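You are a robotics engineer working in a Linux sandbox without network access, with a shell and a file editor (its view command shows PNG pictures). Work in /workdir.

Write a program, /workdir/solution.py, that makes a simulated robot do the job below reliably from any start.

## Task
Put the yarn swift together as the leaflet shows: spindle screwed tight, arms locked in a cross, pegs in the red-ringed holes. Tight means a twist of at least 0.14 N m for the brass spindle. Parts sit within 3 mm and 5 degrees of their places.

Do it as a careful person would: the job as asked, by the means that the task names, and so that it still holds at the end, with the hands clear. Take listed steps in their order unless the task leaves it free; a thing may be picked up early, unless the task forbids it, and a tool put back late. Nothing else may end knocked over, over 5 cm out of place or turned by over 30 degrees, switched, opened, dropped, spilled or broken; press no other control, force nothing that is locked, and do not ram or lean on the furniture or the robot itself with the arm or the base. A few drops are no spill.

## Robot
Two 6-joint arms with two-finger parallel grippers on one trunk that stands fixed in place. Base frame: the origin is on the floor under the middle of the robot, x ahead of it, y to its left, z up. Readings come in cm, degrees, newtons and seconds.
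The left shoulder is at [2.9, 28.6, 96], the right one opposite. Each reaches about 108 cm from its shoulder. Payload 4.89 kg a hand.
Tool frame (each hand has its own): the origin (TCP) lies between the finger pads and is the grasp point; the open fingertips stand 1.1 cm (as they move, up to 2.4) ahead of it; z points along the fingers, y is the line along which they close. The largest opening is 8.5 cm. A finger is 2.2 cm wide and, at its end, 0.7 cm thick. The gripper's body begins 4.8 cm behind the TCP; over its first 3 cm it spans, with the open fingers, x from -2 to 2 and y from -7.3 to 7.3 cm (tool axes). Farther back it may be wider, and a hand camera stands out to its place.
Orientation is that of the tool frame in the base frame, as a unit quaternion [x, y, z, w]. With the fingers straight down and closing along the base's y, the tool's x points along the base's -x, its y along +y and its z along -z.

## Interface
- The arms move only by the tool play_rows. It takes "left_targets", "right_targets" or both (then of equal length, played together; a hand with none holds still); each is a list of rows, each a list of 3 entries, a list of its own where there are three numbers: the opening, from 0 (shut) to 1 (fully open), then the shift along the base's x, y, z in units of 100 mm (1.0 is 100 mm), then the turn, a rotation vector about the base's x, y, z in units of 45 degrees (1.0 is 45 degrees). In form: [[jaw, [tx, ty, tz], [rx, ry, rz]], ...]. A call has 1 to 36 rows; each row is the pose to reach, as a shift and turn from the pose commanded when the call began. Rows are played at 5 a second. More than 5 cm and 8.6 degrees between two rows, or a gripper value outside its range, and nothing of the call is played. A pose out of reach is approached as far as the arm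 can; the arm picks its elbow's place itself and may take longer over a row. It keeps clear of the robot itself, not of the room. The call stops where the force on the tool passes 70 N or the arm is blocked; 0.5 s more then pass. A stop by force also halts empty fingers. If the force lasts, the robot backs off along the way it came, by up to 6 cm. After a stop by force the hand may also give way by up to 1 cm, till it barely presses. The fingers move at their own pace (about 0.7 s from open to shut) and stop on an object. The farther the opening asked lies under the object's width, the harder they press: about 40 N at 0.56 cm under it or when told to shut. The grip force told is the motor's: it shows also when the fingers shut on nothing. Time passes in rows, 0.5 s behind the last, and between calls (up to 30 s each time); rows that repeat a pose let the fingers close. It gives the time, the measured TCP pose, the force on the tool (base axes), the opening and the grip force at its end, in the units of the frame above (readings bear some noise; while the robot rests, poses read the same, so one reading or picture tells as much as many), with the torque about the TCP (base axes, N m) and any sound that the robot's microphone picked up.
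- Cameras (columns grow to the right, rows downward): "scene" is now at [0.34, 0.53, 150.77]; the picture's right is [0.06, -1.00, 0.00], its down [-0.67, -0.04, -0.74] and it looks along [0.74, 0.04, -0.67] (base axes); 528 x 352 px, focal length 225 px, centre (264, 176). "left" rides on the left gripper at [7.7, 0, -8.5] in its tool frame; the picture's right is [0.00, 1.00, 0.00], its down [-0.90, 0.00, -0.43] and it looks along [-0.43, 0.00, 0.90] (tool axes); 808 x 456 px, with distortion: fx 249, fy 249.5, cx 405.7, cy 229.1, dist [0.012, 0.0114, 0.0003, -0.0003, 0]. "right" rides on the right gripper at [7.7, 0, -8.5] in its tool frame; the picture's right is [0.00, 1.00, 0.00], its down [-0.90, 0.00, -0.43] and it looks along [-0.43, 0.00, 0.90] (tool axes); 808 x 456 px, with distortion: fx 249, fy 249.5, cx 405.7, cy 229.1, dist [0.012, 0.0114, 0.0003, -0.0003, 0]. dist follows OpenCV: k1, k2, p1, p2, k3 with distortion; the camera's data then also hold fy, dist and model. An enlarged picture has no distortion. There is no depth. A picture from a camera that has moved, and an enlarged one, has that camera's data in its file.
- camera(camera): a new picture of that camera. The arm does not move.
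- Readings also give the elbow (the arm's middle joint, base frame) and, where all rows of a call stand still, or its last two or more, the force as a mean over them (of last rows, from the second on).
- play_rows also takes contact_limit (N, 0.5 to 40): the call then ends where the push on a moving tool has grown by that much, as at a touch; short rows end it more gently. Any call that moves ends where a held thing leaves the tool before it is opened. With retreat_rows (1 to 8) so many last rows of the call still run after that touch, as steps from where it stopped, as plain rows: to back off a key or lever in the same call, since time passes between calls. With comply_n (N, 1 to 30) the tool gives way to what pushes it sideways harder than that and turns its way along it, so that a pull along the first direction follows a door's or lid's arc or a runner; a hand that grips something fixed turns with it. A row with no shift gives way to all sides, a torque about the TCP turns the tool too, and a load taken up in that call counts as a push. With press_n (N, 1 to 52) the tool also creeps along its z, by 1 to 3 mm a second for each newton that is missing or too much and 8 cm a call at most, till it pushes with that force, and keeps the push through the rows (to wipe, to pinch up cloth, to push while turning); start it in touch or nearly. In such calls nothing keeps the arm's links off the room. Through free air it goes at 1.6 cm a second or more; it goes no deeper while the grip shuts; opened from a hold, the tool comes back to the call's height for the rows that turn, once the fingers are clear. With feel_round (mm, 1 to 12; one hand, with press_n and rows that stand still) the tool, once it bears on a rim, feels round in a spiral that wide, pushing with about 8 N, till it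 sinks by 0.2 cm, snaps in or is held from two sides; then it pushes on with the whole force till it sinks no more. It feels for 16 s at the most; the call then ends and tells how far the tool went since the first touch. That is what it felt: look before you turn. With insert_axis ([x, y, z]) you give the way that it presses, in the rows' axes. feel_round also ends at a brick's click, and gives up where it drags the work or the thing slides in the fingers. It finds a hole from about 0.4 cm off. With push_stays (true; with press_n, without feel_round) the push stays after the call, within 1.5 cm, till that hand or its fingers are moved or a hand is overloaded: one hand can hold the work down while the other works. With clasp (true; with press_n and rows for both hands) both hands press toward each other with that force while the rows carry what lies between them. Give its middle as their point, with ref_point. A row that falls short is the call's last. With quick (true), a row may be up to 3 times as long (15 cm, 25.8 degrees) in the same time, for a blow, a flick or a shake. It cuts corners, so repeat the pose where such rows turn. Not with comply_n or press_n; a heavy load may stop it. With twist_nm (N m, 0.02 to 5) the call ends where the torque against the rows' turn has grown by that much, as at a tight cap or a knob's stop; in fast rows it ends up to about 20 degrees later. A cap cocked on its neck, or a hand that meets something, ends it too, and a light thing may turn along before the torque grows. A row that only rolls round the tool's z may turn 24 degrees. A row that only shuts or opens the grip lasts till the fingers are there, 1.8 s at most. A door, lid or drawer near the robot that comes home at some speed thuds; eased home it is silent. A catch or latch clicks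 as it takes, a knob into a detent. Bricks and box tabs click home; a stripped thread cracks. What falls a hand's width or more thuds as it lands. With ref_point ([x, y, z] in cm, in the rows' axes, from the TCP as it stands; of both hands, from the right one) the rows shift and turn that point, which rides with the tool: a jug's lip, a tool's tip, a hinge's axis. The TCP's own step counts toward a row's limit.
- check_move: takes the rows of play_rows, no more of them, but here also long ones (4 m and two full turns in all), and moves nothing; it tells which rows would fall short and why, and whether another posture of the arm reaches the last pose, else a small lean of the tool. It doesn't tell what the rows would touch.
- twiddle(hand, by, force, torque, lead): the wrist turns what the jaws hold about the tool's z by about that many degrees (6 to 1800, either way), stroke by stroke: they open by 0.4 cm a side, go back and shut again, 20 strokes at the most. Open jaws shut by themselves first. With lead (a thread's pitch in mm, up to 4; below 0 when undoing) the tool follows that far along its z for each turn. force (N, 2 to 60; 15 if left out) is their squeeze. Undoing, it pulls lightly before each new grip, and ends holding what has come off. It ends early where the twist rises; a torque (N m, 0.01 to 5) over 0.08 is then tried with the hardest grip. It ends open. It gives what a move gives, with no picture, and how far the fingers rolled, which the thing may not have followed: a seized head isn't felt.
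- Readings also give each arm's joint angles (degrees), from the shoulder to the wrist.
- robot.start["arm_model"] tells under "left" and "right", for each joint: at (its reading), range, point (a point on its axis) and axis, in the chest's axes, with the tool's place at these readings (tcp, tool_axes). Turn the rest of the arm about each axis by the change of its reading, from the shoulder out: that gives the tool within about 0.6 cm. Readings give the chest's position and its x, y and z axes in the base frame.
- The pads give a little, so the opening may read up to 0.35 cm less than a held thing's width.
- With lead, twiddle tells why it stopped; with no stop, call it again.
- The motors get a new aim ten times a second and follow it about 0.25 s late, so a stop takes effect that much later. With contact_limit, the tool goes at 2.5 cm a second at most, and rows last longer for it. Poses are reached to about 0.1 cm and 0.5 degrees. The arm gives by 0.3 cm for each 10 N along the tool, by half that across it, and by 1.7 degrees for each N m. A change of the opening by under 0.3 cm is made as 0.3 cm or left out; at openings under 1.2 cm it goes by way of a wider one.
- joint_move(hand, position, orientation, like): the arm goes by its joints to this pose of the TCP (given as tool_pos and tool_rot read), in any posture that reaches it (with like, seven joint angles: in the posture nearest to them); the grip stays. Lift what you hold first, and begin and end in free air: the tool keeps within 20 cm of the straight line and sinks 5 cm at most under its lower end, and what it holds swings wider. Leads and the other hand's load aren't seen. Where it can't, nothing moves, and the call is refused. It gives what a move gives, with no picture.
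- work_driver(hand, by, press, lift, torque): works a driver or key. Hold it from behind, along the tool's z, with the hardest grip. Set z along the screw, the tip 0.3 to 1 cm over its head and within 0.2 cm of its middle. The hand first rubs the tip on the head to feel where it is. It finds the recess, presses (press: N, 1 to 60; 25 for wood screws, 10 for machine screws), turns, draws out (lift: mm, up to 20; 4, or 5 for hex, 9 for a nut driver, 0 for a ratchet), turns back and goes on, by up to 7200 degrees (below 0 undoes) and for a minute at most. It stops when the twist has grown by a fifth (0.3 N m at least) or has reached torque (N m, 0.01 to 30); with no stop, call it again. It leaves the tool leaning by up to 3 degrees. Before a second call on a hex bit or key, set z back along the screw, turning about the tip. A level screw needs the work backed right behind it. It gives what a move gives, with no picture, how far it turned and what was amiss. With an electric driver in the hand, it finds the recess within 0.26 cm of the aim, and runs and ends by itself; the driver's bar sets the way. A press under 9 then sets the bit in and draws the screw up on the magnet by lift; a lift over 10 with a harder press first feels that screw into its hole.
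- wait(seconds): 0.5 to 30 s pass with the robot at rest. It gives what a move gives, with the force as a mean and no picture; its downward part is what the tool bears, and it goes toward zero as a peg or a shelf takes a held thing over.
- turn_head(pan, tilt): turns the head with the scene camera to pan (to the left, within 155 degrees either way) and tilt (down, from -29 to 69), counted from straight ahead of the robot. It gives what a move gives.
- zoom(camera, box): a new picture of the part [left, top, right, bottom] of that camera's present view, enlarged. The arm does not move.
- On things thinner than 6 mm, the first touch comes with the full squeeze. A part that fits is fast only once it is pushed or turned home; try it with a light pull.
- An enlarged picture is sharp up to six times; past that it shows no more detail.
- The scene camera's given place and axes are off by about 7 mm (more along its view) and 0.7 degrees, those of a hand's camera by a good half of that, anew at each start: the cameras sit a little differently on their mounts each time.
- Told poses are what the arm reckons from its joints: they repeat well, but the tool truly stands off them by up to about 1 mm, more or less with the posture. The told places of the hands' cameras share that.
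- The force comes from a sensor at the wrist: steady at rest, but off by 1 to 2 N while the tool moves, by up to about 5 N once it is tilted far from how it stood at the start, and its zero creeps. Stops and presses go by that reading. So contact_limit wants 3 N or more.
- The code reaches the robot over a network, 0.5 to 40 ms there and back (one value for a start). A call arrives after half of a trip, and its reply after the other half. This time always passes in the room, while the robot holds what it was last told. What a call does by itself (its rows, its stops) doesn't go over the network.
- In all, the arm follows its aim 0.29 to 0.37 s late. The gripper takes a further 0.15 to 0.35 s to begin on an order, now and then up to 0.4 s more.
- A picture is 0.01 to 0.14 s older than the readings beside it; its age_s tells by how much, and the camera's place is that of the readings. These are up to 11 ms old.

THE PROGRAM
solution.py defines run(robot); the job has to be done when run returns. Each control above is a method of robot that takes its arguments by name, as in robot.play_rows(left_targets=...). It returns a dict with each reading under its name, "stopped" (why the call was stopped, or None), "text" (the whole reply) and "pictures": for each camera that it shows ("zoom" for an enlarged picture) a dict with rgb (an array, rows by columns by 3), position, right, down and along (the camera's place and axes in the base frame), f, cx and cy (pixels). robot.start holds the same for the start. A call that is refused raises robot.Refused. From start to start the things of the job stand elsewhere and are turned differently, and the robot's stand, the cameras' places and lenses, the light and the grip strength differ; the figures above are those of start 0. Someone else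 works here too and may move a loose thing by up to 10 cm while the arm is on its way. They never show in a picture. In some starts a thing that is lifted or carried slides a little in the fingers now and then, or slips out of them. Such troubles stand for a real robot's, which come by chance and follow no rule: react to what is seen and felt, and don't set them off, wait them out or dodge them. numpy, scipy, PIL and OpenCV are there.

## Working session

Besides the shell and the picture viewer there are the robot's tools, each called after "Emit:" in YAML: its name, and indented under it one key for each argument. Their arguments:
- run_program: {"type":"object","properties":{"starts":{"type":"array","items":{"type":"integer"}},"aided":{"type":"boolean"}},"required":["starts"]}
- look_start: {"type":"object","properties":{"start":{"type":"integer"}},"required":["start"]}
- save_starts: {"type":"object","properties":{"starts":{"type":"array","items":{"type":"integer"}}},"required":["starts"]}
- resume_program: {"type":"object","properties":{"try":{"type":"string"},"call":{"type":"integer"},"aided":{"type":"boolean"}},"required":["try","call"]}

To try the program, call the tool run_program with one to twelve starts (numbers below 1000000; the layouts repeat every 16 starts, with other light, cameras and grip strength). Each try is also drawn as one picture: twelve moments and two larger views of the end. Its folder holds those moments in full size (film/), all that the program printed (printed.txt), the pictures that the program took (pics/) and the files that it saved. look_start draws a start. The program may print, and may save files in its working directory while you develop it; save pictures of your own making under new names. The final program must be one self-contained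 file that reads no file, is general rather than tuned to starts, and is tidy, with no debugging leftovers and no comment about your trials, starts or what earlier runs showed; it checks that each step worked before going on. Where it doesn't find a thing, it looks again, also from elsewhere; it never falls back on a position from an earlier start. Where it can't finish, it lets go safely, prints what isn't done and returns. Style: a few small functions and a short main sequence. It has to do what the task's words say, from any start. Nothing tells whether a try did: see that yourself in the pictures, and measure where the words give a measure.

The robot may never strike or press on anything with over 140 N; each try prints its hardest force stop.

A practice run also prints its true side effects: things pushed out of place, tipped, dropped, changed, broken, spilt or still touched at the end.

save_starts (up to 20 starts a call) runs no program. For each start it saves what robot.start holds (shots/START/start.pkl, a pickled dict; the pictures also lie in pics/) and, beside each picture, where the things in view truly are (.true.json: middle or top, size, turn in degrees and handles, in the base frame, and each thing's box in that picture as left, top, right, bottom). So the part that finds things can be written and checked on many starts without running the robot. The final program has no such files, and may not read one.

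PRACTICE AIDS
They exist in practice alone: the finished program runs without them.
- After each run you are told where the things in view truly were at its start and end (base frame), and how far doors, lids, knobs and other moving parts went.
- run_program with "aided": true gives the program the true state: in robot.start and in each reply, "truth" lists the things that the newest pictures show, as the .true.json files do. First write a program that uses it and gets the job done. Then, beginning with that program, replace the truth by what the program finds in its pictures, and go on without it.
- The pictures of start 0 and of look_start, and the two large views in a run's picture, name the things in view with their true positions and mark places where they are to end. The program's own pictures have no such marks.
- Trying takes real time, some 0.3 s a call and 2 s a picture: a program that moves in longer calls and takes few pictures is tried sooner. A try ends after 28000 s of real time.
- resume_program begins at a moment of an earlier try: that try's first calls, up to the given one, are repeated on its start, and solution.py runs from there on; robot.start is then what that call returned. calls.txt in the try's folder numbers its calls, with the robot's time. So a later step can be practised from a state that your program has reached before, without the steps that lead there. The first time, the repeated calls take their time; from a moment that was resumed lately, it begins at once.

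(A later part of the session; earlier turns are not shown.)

```bash
cd /workdir && cat src/a_core.py src/b_vision.py src/bb_parts.py
```

```text
"""Assembles the yarn swift: spindle, bearing ring, pale arm, dark arm, four pegs.

Lengths are in cm and angles in degrees; a pose is a 4 x 4 matrix in the base frame.
"""
from contextlib import suppress
from dataclasses import dataclass
from itertools import product

import cv2
import numpy as np
from scipy.optimize import least_squares
from scipy.spatial import cKDTree
from scipy.spatial.distance import cdist
from scipy.spatial.transform import Rotation

X, Y, Z = np.eye(3)
BENCH_GUESS = 75.0  # only aims the first looks; the height is then measured
FULL_OPENING = 8.5
FINGERTIP = 2.35  # ahead of the TCP when the fingers are nearly shut
SEEN = 0.3  # the agreement of edges from which a part counts as seen


class Failed(Exception):
    """A step did not work."""


# ---------------------------------------------------------------- geometry

def unit(v):
    return v / (np.linalg.norm(v, axis=-1, keepdims=True) + 1e-12)


def pose(shift=(0, 0, 0), turn=(0, 0, 0)):
    """The pose (or poses) with this shift and this rotation vector."""
    shift, turn = np.broadcast_arrays(np.asarray(shift, float), np.asarray(turn, float))
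    T = np.zeros(shift.shape[:-1] + (4, 4))
    T[..., :3, :3] = Rotation.from_rotvec(np.radians(turn)).as_matrix()
    T[..., :3, 3], T[..., 3, 3] = shift, 1
    return T


def frame(origin, z, x):
    """The pose with this z axis and its x axis as near to x as can be."""
    z = unit(z)
    y = unit(np.cross(z, x))
    return np.vstack([np.c_[np.cross(y, z), y, z, origin], [0, 0, 0, 1]])


def inv(T):
    return np.linalg.inv(T)


def at(T, point=(0, 0, 0)):
    """Where a point of this frame lies."""
    return np.asarray(point, float) @ T[:3, :3].T + T[:3, 3]


def turned(T, turn, about):
    return pose(about, turn) @ pose(-about) @ T


def raised(T, by):
    return pose(by * Z) @ T


def turn_between(A, B):
    return np.degrees(Rotation.from_matrix(B[:3, :3] @ A[:3, :3].T).as_rotvec())


def heading(angle):
    return np.array([np.cos(np.radians(angle)), np.sin(np.radians(angle)), 0])


def bearing(v):
    return np.degrees(np.arctan2(v[1], v[0]))


def wrapped(angle, period=360):
    return (angle + period / 2) % period - period / 2


def angle_between(a, b):
    return np.degrees(np.arccos(np.clip(unit(a) @ unit(b), -1, 1)))


def gap(a, b):
    """The level distance between two points."""
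    return np.hypot(*(a - b)[:2])


# ---------------------------------------------------------------- fitting edge models to pictures

def circle(radius, z, x=0.0, face=1, wall=0, count=32):
    """A rim about z as rows of point, tangent and the normals of the two faces that meet there."""
    out = np.array([heading(a) for a in (np.arange(count) + 0.5) * 360 / count])
    normals = [n for n in (0 * out + face * Z, wall * out) if n.any()]
    return np.stack([radius * out + [x, 0, z], np.cross(Z, out), normals[0], normals[-1]], 1)


def line(start, end, normals=(Z, Z), spacing=0.5):
    """A straight edge, in the same form."""
    start, way = np.array(start, float), np.subtract(end, start)
    count = int(np.linalg.norm(way) / spacing) + 1
    return np.array([[start + (i + 0.5) / count * way, unit(way), *normals] for i in range(count)])


class Shape:
    """The edges of a part: its creases, and the outline of its turned profile of (z, radius)."""

    def __init__(self, creases, profile=None, spacing=0.2):
        self.creases, self.profile = np.concatenate(creases), profile
        if profile:
            self.profile = np.transpose(profile)
            z = np.arange(profile[0][0] + spacing / 2, profile[-1][0], spacing)
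            slope = (np.interp(z + 0.05, *self.profile) - np.interp(z - 0.05, *self.profile)) / 0.1
            self.sides = np.array([(a, np.interp(a, *self.profile), b, side)
                                   for a, b in zip(z, slope) if abs(b) < 0.9 for side in (1, -1)]).T

    def edges(self, eye):
        """Points, tangents and visibility of the edges from these eye points (in the part's frame)."""
        points, tangents = (np.broadcast_to(self.creases[:, i], (len(eye), len(self.creases), 3)) for i in (0, 1))
        sight = eye[:, None] - points
        visible = np.maximum(*(np.einsum("hni,ni->hn", sight, self.creases[:, i]) for i in (2, 3))) > 0
        if self.profile is None:
            return points, tangents, visible
        z, radius, slope, side = self.sides
        level = eye * [1, 1, 0]
        cos = (radius + slope * (eye[:, 2:] - z)) / (np.linalg.norm(level, axis=1, keepdims=True) + 1e-9)
        sin = side * np.sqrt(np.maximum(1 - cos ** 2, 0))
        out = cos[..., None] * unit(level)[:, None] + sin[..., None] * np.cross(Z, unit(level))[:, None]
        outline = radius[:, None] * out + z[:, None] * Z, slope[:, None] * out + Z, np.abs(cos) < 0.95
        return [np.concatenate(pair, 1) for pair in zip((points, tangents, visible), outline)]

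    def hidden(self, points, eye):
        """Which points the turned body itself hides."""
        if self.profile is None:
            return np.zeros(len(points), bool)
        rays = points[:, None] + np.arange(0.2, 10, 0.2)[:, None] * unit(eye - points)[:, None]
        body = np.interp(rays[..., 2], *self.profile, left=0, right=0)
        return (np.hypot(rays[..., 0], rays[..., 1]) < body - 0.03).any(1)


class View:
    """A picture with its camera."""

    def __init__(self, picture, mount_error):
        self.told = camera_pose(picture)
        self.pose = self.told @ mount_error
        self.focal = np.array([picture["f"], picture.get("fy", picture["f"])])
        self.centre = np.array([picture["cx"], picture["cy"]]) - 0.5
        self.size = np.array(picture["rgb"].shape[1::-1])
        red, green, blue = np.log(np.float32(picture["rgb"]) + 25).transpose(2, 0, 1)
        self.colour = np.dstack([(red + green + blue) / 3, 1.5 * (red - green), 1.2 * (green - blue)])
        self.smooth = cv2.GaussianBlur(self.colour, (0, 0), 0.9)
        self.fields = {}

    def project(self, points):
        seen = at(inv(self.pose), points)
        return seen[..., :2] / np.maximum(seen[..., 2:], 0.1) * self.focal + self.centre

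    def inside(self, pixels):
        return ((pixels > 3) & (pixels < self.size - 4)).all(-1)

    def sample(self, pixels):
        """Brightness, red over green and green over blue at a two-way array of pixels."""
        return cv2.remap(self.smooth, np.float32(pixels), None, cv2.INTER_LINEAR, borderMode=cv2.BORDER_REPLICATE)

    def scale(self, point):
        """Pixels to the cm near a point."""
        return self.focal[0] / max(at(inv(self.pose), point)[2], 5)

    def field(self, level):
        """Edge directions (as doubled angles, of length 0 to 1) in the picture shrunk that many times."""
        if level not in self.fields:
            small = cv2.resize(self.colour, None, fx=1 / level, fy=1 / level, interpolation=cv2.INTER_AREA)
            small = cv2.GaussianBlur(small, (0, 0), 0.8)
            slope = (cv2.Sobel(small, cv2.CV_32F, 1, 0) + 1j * cv2.Sobel(small, cv2.CV_32F, 0, 1)) / 8
            field = (slope ** 2).sum(2) / ((np.abs(slope) ** 2).sum(2) + 0.035 ** 2)
            self.fields[level] = cv2.GaussianBlur(np.dstack([field.real, field.imag]), (0, 0), 0.7) @ [1, 1j]
        return self.fields[level]

    def trace(self, shape, poses):
        """For each pose: the shape's edge points, their pixels, their normals there, and which show."""
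        back = inv(poses)
        points, tangents, visible = shape.edges(back[:, :3, :3] @ at(self.pose) + back[:, :3, 3])
        placed = inv(self.pose) @ poses
        seen = points @ placed[:, :3, :3].transpose(0, 2, 1) + placed[:, None, :3, 3]
        ways = tangents @ placed[:, :3, :3].transpose(0, 2, 1)
        flat = seen[..., :2] / np.maximum(seen[..., 2:], 0.1)
        pixels = flat * self.focal + self.centre
        normals = unit(ways[..., :2] - flat * ways[..., 2:])[..., ::-1] * [1, -1]
        return points, pixels, normals, visible & self.inside(pixels)

    def match(self, shape, poses, tolerance):
        """For each pose: the summed agreement of the picture's edges with the shape's, and their number."""
        _, pixels, normals, shown = self.trace(shape, poses)
        level = int(np.clip(round(tolerance * self.scale(np.median(poses[:, :3, 3], 0))), 1, 24))
        field = self.field(level)
        cells = np.clip((pixels + 0.5) / level, 0, np.array(field.shape[::-1]) - 1).astype(int)
        agreement = (field[cells[..., 1], cells[..., 0]] * (normals @ [1, -1j]) ** 2).real
        return np.array([(agreement * shown).sum(1), shown.sum(1)])

    def measure(self, shape, T, reach):
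        """Finds the picture's edge across each shown model edge, within that many pixels."""
        points, pixels, normals, shown = (a[0] for a in self.trace(shape, T[None]))
        shown = shown & ~shape.hidden(points, at(inv(T), at(self.pose)))
        points, pixels, normals = points[shown], pixels[shown], normals[shown]
        if not shown.any():
            return points, pixels, normals, np.zeros(0)
        steps = np.arange(-reach - 1, reach + 1.1, 0.5)
        across = pixels[:, None] + steps[:, None] * normals[:, None]
        along = (normals[:, ::-1] * [1, -1])[:, None]
        colours = sum(self.sample(across + k * along) for k in (-1.5, 0, 1.5)) / 3
        slope = np.linalg.norm(colours[:, 2:] - colours[:, :-2], axis=2)
        left, peak, right, steps = slope[:, :-2], slope[:, 1:-1], slope[:, 2:], steps[2:-2]
        merit = peak * (peak >= np.maximum(left, right)) / (1 + (steps / reach) ** 2)
        best = np.arange(len(points)), merit.argmax(1)
        fine = 0.25 * (right - left)[best] / np.maximum((2 * peak - left - right)[best], 1e-6)
        weight = merit[best] ** 2 / (merit[best] ** 2 + 0.012 ** 2)
        return points, pixels + (steps[best[1]] + np.clip(fine, -0.25, 0.25))[:, None] * normals, normals, weight


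def agreement(shape, views, poses, tolerance):
    """How well each pose agrees with the views, from 0 to 1."""
    chunks = np.array_split(poses, len(poses) // 1500 + 1)
    total, count = sum(np.hstack([view.match(shape, chunk, tolerance) for chunk in chunks]) for view in views)
    return total / (count + 0.1 * len(shape.creases) + 10)


def locate(shape, views, guess, spread, axes=None):
    """Fits a shape to views. Returns its pose and how well that agrees with them.

    spread bounds the three shifts and three turns from the guess, in the frame axes.
    """
    views = [view for view in views if view.trace(shape, guess[None])[3].any()]
    if not views:
        return guess, 0.0
    axes = pose(at(guess)) if axes is None else axes
    spread, rng = np.array(spread, float), np.random.default_rng(0)

    def moved(change):
        return axes @ pose(change[..., :3], change[..., 3:]) @ inv(axes) @ guess

    changes, width = rng.uniform(-1, 1, (3000, 6)) * spread, spread / 4
    for tolerance in np.geomspace(max(spread[:3].max() / 7, 0.06), 0.03, 5):
        best = changes[np.argsort(-agreement(shape, views, moved(changes), tolerance))[:25]]
        scatter = rng.normal(size=(800, 6)) * width * rng.uniform(0.1, 1, (800, 1))
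        changes, width = np.clip(np.r_[best, np.repeat(best, 32, 0) + scatter], -spread, spread), width / 1.8
    change = best[0]
    for reach in (6, 4, 3, 2.5, 2.5):
        found = [view.measure(shape, moved(change), reach) for view in views]
        weights = np.concatenate([f[3] for f in found])
        if len(weights) < 15:
            return guess, 0.0

        def misses(c):
            return np.concatenate([((v.project(at(moved(c), f[0])) - f[1]) * f[2]).sum(1) for v, f in zip(views, found)])

        for _ in range(4):
            miss = misses(change)
            slopes = np.transpose([misses(change + 1e-4 * e) - miss for e in np.diag(spread)]) / 1e-4
            trust = slopes.T * weights / (1 + (4 * miss / reach) ** 2)
            pull = 9 * change / np.maximum(spread, 1e-9)
            change = change - spread * np.linalg.solve(trust @ slopes + 9 * np.eye(6), trust @ miss + pull)
    return moved(change), agreement(shape, views, moved(change)[None], 0.05)[0]


# ---------------------------------------------------------------- the parts

ARM_HALF, RED_HOLE = np.array([18.0, 1.6, 0.9]), 12.5
PEG_TIP, PEG_HEAD, PEG_TOP = -1.6, 7.7, 8.48
STUB_TIP, KNOB_HALF, PIN_TOP = -1.6, 0.8, 4.6
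BOSS_HEIGHT = 3.0
SPINDLE_PROFILE = [(STUB_TIP, 0.29), (-1.4, 0.385), (-0.81, 0.385), (-0.8, 1.4), (0.8, 1.4), (0.81, 0.45), (4.45, 0.45),
                   (PIN_TOP, 0.3)]
PEG_PROFILE = [(PEG_TIP, 0.35), (-1.5, 0.44), (-0.01, 0.44), (0, 0.77), (0.6, 0.77), (1.35, 0.675), (6.55, 0.675),
               (7.45, 0.85), (7.95, 0.85), (PEG_TOP, 0.5)]


def turned_body(profile):
    """Points on a turned profile of (z, radius)."""
    heights, radii = np.transpose(profile)
    heights = np.union1d(heights, np.arange(heights[0], heights[-1], 1.0))
    return np.concatenate([circle(r, z, count=int(8 * r) + 5)[:, 0]
                           for z, r in zip(heights, np.interp(heights, *np.transpose(profile)))])


def box_body(half):
    return np.array(list(product(*(np.linspace(-h, h, int(2 * h) + 1) for h in half))))


def red_ring(x, z):
    return [circle(radius, z, x, count=count) for radius, count in ((0.51, 16), (0.75, 16), (1.15, 20))]


def arm_shape(notch_up):
    length, side, top = ARM_HALF
    floor, notch = 0 if notch_up else top, 1.65
    creases = [circle(0.5, floor, count=40)]
    for s in (1, -1):
        creases += [circle(0.51, top, s * x, count=12) for x in (9, 16)] + red_ring(s * RED_HOLE, top)
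        creases += [line((s * notch, y, top), (s * length, y, top), spacing=0.6) for y in (side, -side)]
        creases += [line((-notch, s * side, floor), (notch, s * side, floor), spacing=0.3),
                    line((s * length, -side, top), (s * length, side, top))]
        if notch_up:
            creases.append(line((s * notch, -side, top), (s * notch, side, top)))
    return Shape(creases)


@dataclass(eq=False)
class Part:
    """A kind of part, in a frame whose z points up once it is fitted."""

    name: str
    shape: Shape
    body: np.ndarray  # points on its surface
    spot: tuple  # a point that stands out, weights of View.sample's channels, a radius on it and one beside it
    rest: tuple  # how it lies about: turn, height of the origin, step in which to try its heading
    tilt: float = 5.0  # how far it may lean as it rests
    width: float = 0.0  # between the fingers
    seat: float = 0.0  # height of the origin over the boss, once fitted


UP, FLAT = (0, 0, 0), (0, -90, 0)
BOSS, BOSS_HOLE = Shape([circle(0.43, 0), circle(1.82, 0)]), Shape([circle(0.43, 0, count=48)])
RED_RING = Shape(red_ring(0, 0) * 2)
PIN_END = Shape([circle(0.3, 0), circle(0.45, -0.15, wall=1)])
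FOOT = Part("foot", Shape([circle(0.43, 0), circle(1.82, 0), circle(6.65, -1, count=48), circle(7.14, -1.42, count=48)]),
            turned_body([(-2, 7.2), (-1, 6.7), (-0.99, 4.5), (0, 1.8)]), ((0, 0, -1), (0, 1, 0), 5, 9),
            (UP, BOSS_HEIGHT, 360), tilt=0)
BLOCK = Part("block", Shape([circle(0.43, 0.7, count=16)] + [
    line(2.33 * heading(a) + 0.7 * Z, 2.33 * heading(a + 90) + 0.7 * Z, spacing=0.25) for a in (45, 135, 225, 315)]),
    box_body((1.65, 1.65, 0.7)), ((0, 0, 0.7), (1, 1, 0), 1.2, 2.8), (UP, 0.7, 6), tilt=0)
SPINDLE = Part("spindle", Shape(
    [circle(1.265, KNOB_HALF), circle(1.265, -KNOB_HALF, face=-1), circle(1.355, 0.73, wall=1, face=0),
     circle(1.355, -0.73, wall=1, face=0), circle(0.3, PIN_TOP, count=16), circle(0.45, PIN_TOP - 0.15, wall=1, count=16),
     circle(0.29, STUB_TIP, face=-1, wall=1, count=16)], SPINDLE_PROFILE),
    turned_body(SPINDLE_PROFILE), ((0, 0, 0), (0, 0.3, 1), 0.6, 2.2), (FLAT, 1.4, 10), tilt=25, width=2.8, seat=0.8)
RING = Part("bearing ring", Shape(
    [circle(0.48, 0.4), circle(1.72, 0.4), circle(1.8, 0.32, wall=1), circle(1.8, -0.33, face=0, wall=1)]),
    turned_body([(-0.4, 1.8), (0.4, 1.8)]), ((0, 0, 0.4), (1, 0, -1), 1.2, 2.6), (UP, 1.0, 360),
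    tilt=10, width=3.6, seat=2.0)
PALE, DARK = (Part(name, arm_shape(notch_up), box_body(ARM_HALF), ((RED_HOLE, 0, ARM_HALF[2]), (0, 1, -1), 0.95, 1.4),
                   (UP, ARM_HALF[2], 1.5), width=2 * ARM_HALF[1], seat=3.3)
              for name, notch_up in (("pale arm", True), ("dark arm", False)))
PEG_RIMS = [circle(0.5, PEG_TOP, count=16), circle(0.85, 7.95, wall=1, count=24), circle(0.77, 0, face=-1, wall=1, count=24)]
PEG = Part("peg", Shape(PEG_RIMS, PEG_PROFILE[3:]), turned_body(PEG_PROFILE), (PEG_HEAD * Z, (0, 1, 0.7), 0.45, 1.4),
           (UP, 1.8, 360), tilt=3, width=1.6, seat=4.2)
LYING_PEG = Part("lying peg", Shape(PEG_RIMS + [circle(0.44, -1.5, face=-1, wall=1, count=24)], PEG_PROFILE), PEG.body,
                 PEG.spot, (FLAT, 0.8, 4), tilt=12, width=1.5, seat=4.2)


# ---------------------------------------------------------------- finding parts

def spots(part, view, height, count=14):
    """The points at this height where the view looks most like the part's spot."""
    x, y, step = *at(view.pose)[:2], 0.2
    grid = np.stack(np.meshgrid(np.arange(x - 20, x + 40, step), np.arange(y - 40, y + 40, step), height), -1)[:, :, 0]
    pixels = view.project(grid)
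    tint = cv2.GaussianBlur(view.sample(pixels) @ np.float32(part.spot[1]), (0, 0), 0.7)
    inner, outer = (np.sort([np.roll(tint, np.round(radius / step * heading(a)[:2]).astype(int), (0, 1))
                             for a in range(0, 360, 30)], 0) for radius in part.spot[2:])
    contrast = cv2.GaussianBlur(inner[:6].mean(0) - outer[3:9].mean(0), (0, 0), 1) * view.inside(pixels)
    peaks = (contrast == cv2.dilate(contrast, np.ones((5, 5)))) & (contrast > 0.03)
    return grid[peaks][np.argsort(-contrast[peaks])[:count]]


def guesses(part, view, floor):
    """Rough poses of a part, one for each of its spots in a view."""
    turn, height, step = part.rest
    turns = pose(turn=np.outer(np.arange(0, 360, step), Z)) @ pose(turn=turn) @ pose(-np.array(part.spot[0]))
    for spot in spots(part, view, floor + height + at(pose(turn=turn), part.spot[0])[2]):
        poses = pose(spot) @ turns
        yield poses[agreement(part.shape, [view], poses, 0.25).argmax()]


def is_pale(views, T):
    """Whether the wood of the arm at T is much lighter than its red rings."""
    rings = np.array([[x * X + r * heading(a) + ARM_HALF[2] * Z for x in (-RED_HOLE, RED_HOLE) for a in range(0, 360, 30)]
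                      for r in (1.4, 0.95)])
    steps = []
    for view in views:
        pixels = view.project(at(T, rings))
        steps += list(np.subtract(*view.sample(pixels)[..., 0])[view.inside(pixels).all(0)])
    return np.median(steps or [0]) > 0.2


def apart(T, others, distance):
    return all(np.linalg.norm(at(T) - at(other)) > distance for other in others)


def search(part, views, floor, count, taken=()):
    """Up to so many poses at which the views show a part, the likeliest first, leaving out taken places."""
    poses = [T for view in views for T in guesses(part, view, floor) if apart(T, taken, 3)]
    if part in (PALE, DARK):
        poses = [T for T in poses if is_pale(views, T) == (part is PALE)]
    fits, found = [], []
    for guess in sorted(poses, key=lambda T: -agreement(part.shape, views, T[None], 0.25)[0]):
        if len(fits) < count + 3 and apart(guess, [T for T, _ in fits], 1.5):
            fits.append(locate(part.shape, views, guess, [0.8, 0.8, 0.8, part.tilt, part.tilt, 5]))
    for T, score in sorted(fits, key=lambda fit: -fit[1]):
        if score > SEEN and apart(T, found, 2.5):
            found.append(T)
    return found[:count]
```

```bash
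cd /workdir && cat src/c_hand.py src/d_bench.py
```

```text
# ---------------------------------------------------------------- hands

def camera_pose(picture):
    return frame(picture["position"], np.array(picture["along"]), np.array(picture["right"]))


def hand_boxes(opening):
    """One half of the hand as boxes (low and high corner), from the fingertip back to the camera."""
    w = opening / 2
    return np.array([[(-1.1, w, 0.3), (1.1, w + 0.8, FINGERTIP)], [(-1.1, w, -1.6), (1.1, w + 1.5, 0.3)],
                     [(-2, w, -4.8), (2, w + 3, -1.6)], [(-2, 0, -7.8), (2, 6.3 + w / 4, -4.8)],
                     [(-4, 0, -25), (4, 6.3, -7.8)], [(4, 0, -12.5), (10.5, 2.6, -6.3)]])


def corners(boxes):
    half = np.array([corner for box in boxes for corner in product(*box.T)])
    return np.r_[half, half * [1, -1, 1]]


def clearance(T, opening, points):
    """The room between the hand at a pose and the nearest of some points."""
    seen, boxes = at(inv(T), points), hand_boxes(opening)
    seen = np.c_[seen[:, 0], np.abs(seen[:, 1]), seen[:, 2]][np.linalg.norm(seen, axis=1) < 22, None]
    outside = np.maximum(np.maximum(boxes[:, 0] - seen, seen - boxes[:, 1]), 0)
    return np.sqrt((outside ** 2).sum(2).min(initial=100))


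def backed_off(T, by):
    """A tool pose drawn up by that much, in the plane of the finger pads."""
    way = Z - T[2, 1] * T[:3, 1]
    return pose(by * way / max(way[2], 0.5)) @ T


class Hand:
    """One arm with its gripper and its camera."""

    UPPER_ARM, FOREARM, OFFSET, WRIST, TOOL = 42.5, 39.2, 13.4, 10.0, 24.2

    def __init__(self, robot, side):
        self.robot, self.side, self.sign = robot, side, 1 if side == "left" else -1
        self.base = np.add(robot.start["chest position"], robot.start["arm_model"][side]["point"][0])
        self.read(robot.start)
        self.jaw = 1.0
        self.lens = robot.start["pictures"][side]
        self.mount, self.mount_error = inv(self.pose) @ camera_pose(self.lens), np.eye(4)
        self.home = self.upright(self.base + [49, -2 * self.sign, 6])
        self.boss_level = None  # the height of the boss as this hand reckons it
        self.part = self.held = self.taken_at = None  # what it holds, its pose in the tool frame, where it was taken

    def read(self, reply):
        self.pose = np.eye(4)
        self.pose[:3, :3] = Rotation.from_quat(reply[self.side + "_tool_rot"]).as_matrix()
        self.pose[:3, 3] = reply[self.side + "_tool_pos"]
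        self.width = reply[self.side + "_gripper_width"]
        return reply

    def posture(self, T):
        """The reach to spare, the wrist's roll and the height of the forearm's end at a tool pose."""
        wrist = at(T, -self.TOOL * Z) - self.base
        swing = np.degrees(np.arcsin(self.OFFSET / max(np.hypot(*wrist[:2]), self.OFFSET)))
        across = heading(bearing(wrist) + self.sign * swing + 90)
        link = unit(np.cross(T[:3, 2], across))
        end = wrist - self.WRIST * link
        spare = self.UPPER_ARM + self.FOREARM - np.linalg.norm(end - (end @ across) * across)
        return spare, bearing([-link @ T[:3, 0], link @ T[:3, 1]]), end[2] + self.base[2]

    def outward(self, point):
        """The level direction in which the arm stretches to get to a point."""
        way = point - self.base
        return heading(bearing(way) + self.sign * np.degrees(self.OFFSET / np.hypot(*way[:2])))

    def upright(self, point, roll=0):
        """Fingers down at a point; with no roll the camera is on the robot's side."""
        return frame(point, -Z, -heading(bearing(self.outward(point)) + roll))

    def drawn_in(self, T, spare=0.5):
        """The pose, drawn towards the shoulder until it is within reach."""
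        for _ in range(3):
            T = pose(min(self.posture(T)[0] - spare, 0) * self.outward(at(T))) @ T
        return T

    def route(self, start, end, step=2.5):
        """Eased poses from one to another, within reach and turning the way that the wrist allows, and their turns."""
        shift, turn = at(end) - at(start), turn_between(start, end)
        for turn in (turn, turn - 360 * unit(turn)):
            count = int(np.hypot(np.linalg.norm(shift) / step, np.linalg.norm(turn) / 5)) + 3
            eased = np.r_[(1 - np.cos(np.linspace(0, np.pi, count))) / 2, 1]
            poses = [self.drawn_in(pose(f * shift) @ turned(start, f * turn, at(start)), 0.2) for f in eased]
            if np.linalg.norm(turn) < 20 or np.abs(np.diff([self.posture(T)[1] for T in poses])).max() < 180:
                break
        return np.array(poses), np.outer(eased, turn)

    def play(self, shifts, turns, **options):
        """Plays shifts and turns from the present pose. Tells whether they were stopped."""
        rows = [[self.jaw, (s / 10).tolist(), (t / 45).tolist()] for s, t in zip(shifts, turns)]
        return bool(self.read(self.robot.play_rows(**{self.side + "_targets": rows}, **options))["stopped"])

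    def stay(self, **options):
        return self.play(np.zeros((4, 3)), np.zeros((4, 3)), **options)

    def glide(self, T, step, **options):
        """Moves to a pose. Tells whether it was stopped."""
        poses, turns = self.route(self.pose, T, step)
        shifts = poses[:, :3, 3]
        shifts[0] = at(self.pose)
        for first in range(0, len(poses) - 1, 36):
            rows = slice(first + 1, first + 37)
            if self.play(shifts[rows] - shifts[first], turns[rows] - turns[first], **options):
                return True
        return False

    def off(self, T):
        return max(np.linalg.norm(at(T) - at(self.pose)), np.linalg.norm(turn_between(self.pose, T)) / 10)

    def go(self, T, within=0.3):
        """Moves through free air, and once more if it ends farther off than that."""
        for _ in range(2):
            if self.off(T) > within and self.glide(T, 2.0 if self.part else 2.8):
                raise Failed(f"the {self.side} hand was stopped on its way")
        if self.off(T) > 0.6:
            raise Failed(f"the {self.side} hand does not get there")

    def touch(self, T, limit=4):
        """Moves slowly, and ends at a touch. Tells how far short it fell."""
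        self.glide(T, 0.25, contact_limit=limit)
        return np.linalg.norm(at(T) - at(self.pose))

    def open_to(self, width):
        self.jaw, self.part = min(width / FULL_OPENING, 1.0), None
        if abs(self.width - width) > 0.3:
            self.stay()

    def grip(self, part, held, width):
        """Shuts the fingers, and makes sure by their width that they hold the part."""
        self.jaw = 0.0
        self.stay()
        if abs(self.width - width) > 0.35:
            self.open_to(max(self.width, width) + 1.2)
            raise Failed(f"the fingers did not close on the {part.name}")
        self.part, self.held = part, held

    def look(self, points):
        """An enlarged picture of these points."""
        lens, size = self.lens, np.array(self.lens["rgb"].shape[1::-1])
        seen = at(inv(self.pose @ self.mount @ self.mount_error), points)
        pixels = seen[:, :2] / np.maximum(seen[:, 2:], 1) * lens["f"] + [lens["cx"], lens["cy"]]
        low, high = (np.clip(p, 0, size * [1, 0.72]) for p in (pixels.min(0) - 15, pixels.max(0) + 15))
        half = size / 2 * np.clip(max((high - low) / size), 1 / 6, 0.8)
        middle = np.clip((low + high) / 2, half, size - half)
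        box = [int(v) for v in np.r_[middle - half, middle + half]]
        return View(self.robot.zoom(camera=self.side, box=box)["pictures"]["zoom"], self.mount_error)

    def look_across(self, points):
        """A picture of far points, for which the hand only turns."""
        way = points.mean(0) - at(self.home)
        T = frame(at(self.home), way, np.cross(Z, way)) @ inv(self.mount)
        self.go(pose(at(self.home) - at(T)) @ T, 1)
        return self.look(points)

    def hold(self, more_views=()):
        """Measures the part's pose in the fingers, where it can slide and pivot between the pads."""
        guess = self.pose @ self.held
        views = [self.look(at(guess, self.part.body)), *more_views]
        fits = [locate(self.part.shape, views, guess, spread, self.pose @ pose(Z))
                for spread in ([0.4, 0.1, 0.4, 0.7, 4, 0.7], [1.5, 0.1, 1.5, 0.7, 25, 0.7])]
        T, score = fits[int(fits[1][1] > fits[0][1] + 0.05)]
        if score < SEEN or self.width < 0.5:
            raise Failed(f"the {self.part.name} does not sit well in the fingers")
        return inv(self.pose) @ T


# ---------------------------------------------------------------- the work place

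STATIONS = [(80, 42), (80, 24), (82, 6)]
MORE_STATIONS = [(68, 48), (68, 26), (68, 4), (86, 56), (88, 30)]
CALIBRATION_VIEWS = [  # back, aside, up, roll, lean outwards, lean sideways
    (12, 0, 20, -90, 0, 0), (8, 0, 11, -160, 0, 0), (8, 0, 11, -80, 0, 0), (8, 0, 11, 0, 0, 0), (8, 0, 11, 80, 0, 0),
    (8, 0, 11, 160, 0, 0), (5, 7, 10, 0, 10, 15), (4, 0, 10, 0, 25, 0), (5, -7, 10, 0, 10, -15)]


class Bench:
    """Both hands, and what they know of the things on the bench."""

    def __init__(self, robot):
        self.robot, self.hands = robot, [Hand(robot, "left"), Hand(robot, "right")]
        self.floor, self.boss = BENCH_GUESS, None
        self.loose = []  # (part, pose) of what lies about
        self.fitted = {}  # poses of spindle, ring and arms on the foot
        self.tight = False
        self.pegged = set()  # numbers of the red holes that hold a peg
        self.solid = []  # points of the peg rack, and of whatever else the fingers have met

    def other(self, hand):
        return self.hands[hand is self.hands[0]]

    def nearest(self, point):
        return min(self.hands, key=lambda hand: gap(hand.base, point))

    def seat(self, part, yaw=0, hand=None):
        """The pose of a part on the foot's axis."""
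        return pose([*self.boss[:2], (hand.boss_level if hand else self.boss[2]) + part.seat], yaw * Z)

    def yaw(self, part):
        return bearing(self.fitted[part][:3, 0])

    def hole(self, number, hand=None):
        """The pose of a peg in one of the red holes."""
        return self.seat(PEG, self.yaw(PALE) + 90 * number, hand) @ pose(RED_HOLE * X)

    def obstacles(self, without=None):
        things = [(part, T) for part, T in self.loose if T is not without] + list(self.fitted.items())
        things += [(PEG, self.hole(number)) for number in self.pegged]
        if self.boss is not None:
            things.append((FOOT, pose(self.boss)))
        return np.concatenate([np.zeros((1, 3)), *self.solid] + [at(T, part.body) for part, T in things])

    def move(self, hand, goal, alone=True):
        """Takes a hand and its load to a pose, no higher than it needs to pass over everything."""
        if alone:
            self.park(self.other(hand))
        stops, outline = [hand.pose, goal], corners(hand_boxes(hand.width))
        if hand.part:
            load = at(hand.held, hand.part.body)
            outline = np.r_[outline, load[::3]]
        if hand.part in (PALE, DARK):  # kept off the leaflet: drawn back first, and turned last
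            overhang = max(at(hand.pose, load)[:, 0].max() - self.boss[0] - ARM_HALF[0], 0)
            swing = bearing(hand.outward(at(goal))) - bearing(hand.outward(at(hand.pose)))
            over = pose(at(goal), swing * Z) @ pose(-at(hand.pose)) @ hand.pose
            stops[1:1] = [pose(-overhang * X) @ hand.pose, hand.drawn_in(over)]
        swept = np.concatenate([at(T, outline) - T[2, 3] * Z for ends in zip(stops, stops[1:]) for T in hand.route(*ends)[0]])
        things = self.obstacles()
        pairs = cKDTree(swept[:, :2]).sparse_distance_matrix(cKDTree(things[:, :2]), 3.0, output_type="ndarray")
        height = (things[pairs["j"], 2] - swept[pairs["i"], 2]).max(initial=self.floor + 2 - swept[:, 2].min())
        height += 1.5 if hand.part else 3
        for T in stops:
            hand.go(hand.drawn_in(raised(T, height - T[2, 3])) if T[2, 3] < height else T)
        hand.go(goal)

    def park(self, hand):
        if gap(at(hand.pose), at(hand.home)) > 2:
            self.move(hand, hand.home, alone=False)

    def view_from(self, hand, T, points):
        """A picture from this pose, or from as much higher and nearer as things and reach demand."""
        things = self.obstacles()
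        while clearance(hand.drawn_in(T), FULL_OPENING, things) < 3:
            T = raised(T, 1)
        hand.open_to(FULL_OPENING)
        self.move(hand, hand.drawn_in(T))
        return hand.look(points)

    def overview(self, hand, stations):
        views = []
        for x, y in stations:
            T = frame([x, y * hand.sign, self.floor + 25], -Z, -X)
            T = turned(T, -8 * Y, at(T))
            views.append(self.view_from(hand, T, at(T, box_body((12, 32, 0)) + 25 * Z)))
        return views

    def inspect(self, part, guess, spread, hand=None):
        """The pose of a part from two close views, or None where it is not there."""
        body = at(guess, part.body)
        top = np.array([*body.mean(0)[:2], body[:, 2].max()])
        hand = hand or self.nearest(top)
        out = hand.outward(top)
        views = [self.view_from(hand, hand.upright(top - 5 * out + side * np.cross(Z, out) + 8 * Z), body)
                 for side in (4, -4)]
        T, score = locate(part.shape, views, guess, spread)
        return T if score > SEEN else None

    def find_foot(self):
        views = []
        for stations, hand in product((STATIONS[2:], STATIONS[:2] + MORE_STATIONS), self.hands):
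            views += self.overview(hand, stations)
            for T in search(FOOT, views, self.floor, 1):
                self.boss = at(T)
                return
        raise Failed("the foot is not to be seen")

    def calibrate(self, hand):
        """Works out how a hand's camera really sits, from views of the hole in the boss from all round."""
        out = hand.outward(self.boss)
        across, sights = np.cross(Z, out), []
        for back, aside, up, roll, lean, sway in CALIBRATION_VIEWS:
            T = hand.upright(self.boss - back * out + aside * across + up * Z, roll)
            view = self.view_from(hand, turned(T, -lean * across - sway * out, at(T)), self.boss + box_body((2, 2, 0)))
            T, score = locate(BOSS, [view], pose(self.boss), [2, 2, 1.5, 0, 0, 0])
            if score > SEEN:
                T, _ = locate(BOSS_HOLE, [view], T, [0.1, 0.1, 0, 0, 0, 0])
                sights.append((view.told, unit(at(inv(view.pose), at(T)))))

        def misses(x):
            off = [np.cross(ray, at(inv(told @ pose(x[3:6], x[6:])), x[:3])) for told, ray in sights]
            return np.r_[np.ravel(off) / 0.02, x[3:] / 0.45]

        fit = least_squares(misses, np.r_[self.boss, np.zeros(6)], loss="soft_l1", f_scale=2)
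        if (np.linalg.norm(fit.fun[:-6].reshape(-1, 3), axis=1) < 4).sum() < len(CALIBRATION_VIEWS) - 1:
            raise Failed("the views of the foot do not agree")
        self.boss, hand.boss_level, hand.mount_error = fit.x[:3], fit.x[2], pose(fit.x[3:6], fit.x[6:])
        self.floor = hand.boss_level - BOSS_HEIGHT

    def survey(self, stations=STATIONS):
        """Looks over the bench for the foot and for everything that is not on it yet."""
        views = [view for hand in self.hands for view in self.overview(hand, stations)]
        for T in search(FOOT, views, self.floor, 1):
            self.boss[:2] = at(T)[:2]
        for part in self.fitted:
            self.fitted[part] = self.seat(part, self.yaw(part))
        if PALE in self.fitted:
            T, _ = locate(PALE.shape, views, self.fitted[PALE], [1, 1, 0.3, 0, 0, 90])
            yaw = self.yaw(PALE) + wrapped(bearing(T[:3, 0]) + 90 * (not is_pale(views, T)) - self.yaw(PALE), 180)
            self.fitted.update({part: self.seat(part, yaw + 90 * (part is DARK)) for part in {PALE, DARK} & set(self.fitted)})
        self.loose, pegs = [], 4 - len(self.pegged)
        for part in (BLOCK, SPINDLE, RING, PALE, DARK, PEG, LYING_PEG):
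            count = pegs if part in (PEG, LYING_PEG) else int(part not in self.fitted)
            taken = [pose(self.boss)] + [self.hole(number) for number in self.pegged]
            found = search(part, views, self.floor, count, taken) if count else []
            self.loose += [(part, T) for T in found]
            if part is PEG:
                pegs -= len(found)
                self.solid += [at(pose(at(T) - 0.7 * Z), BLOCK.body) for T in found]
```

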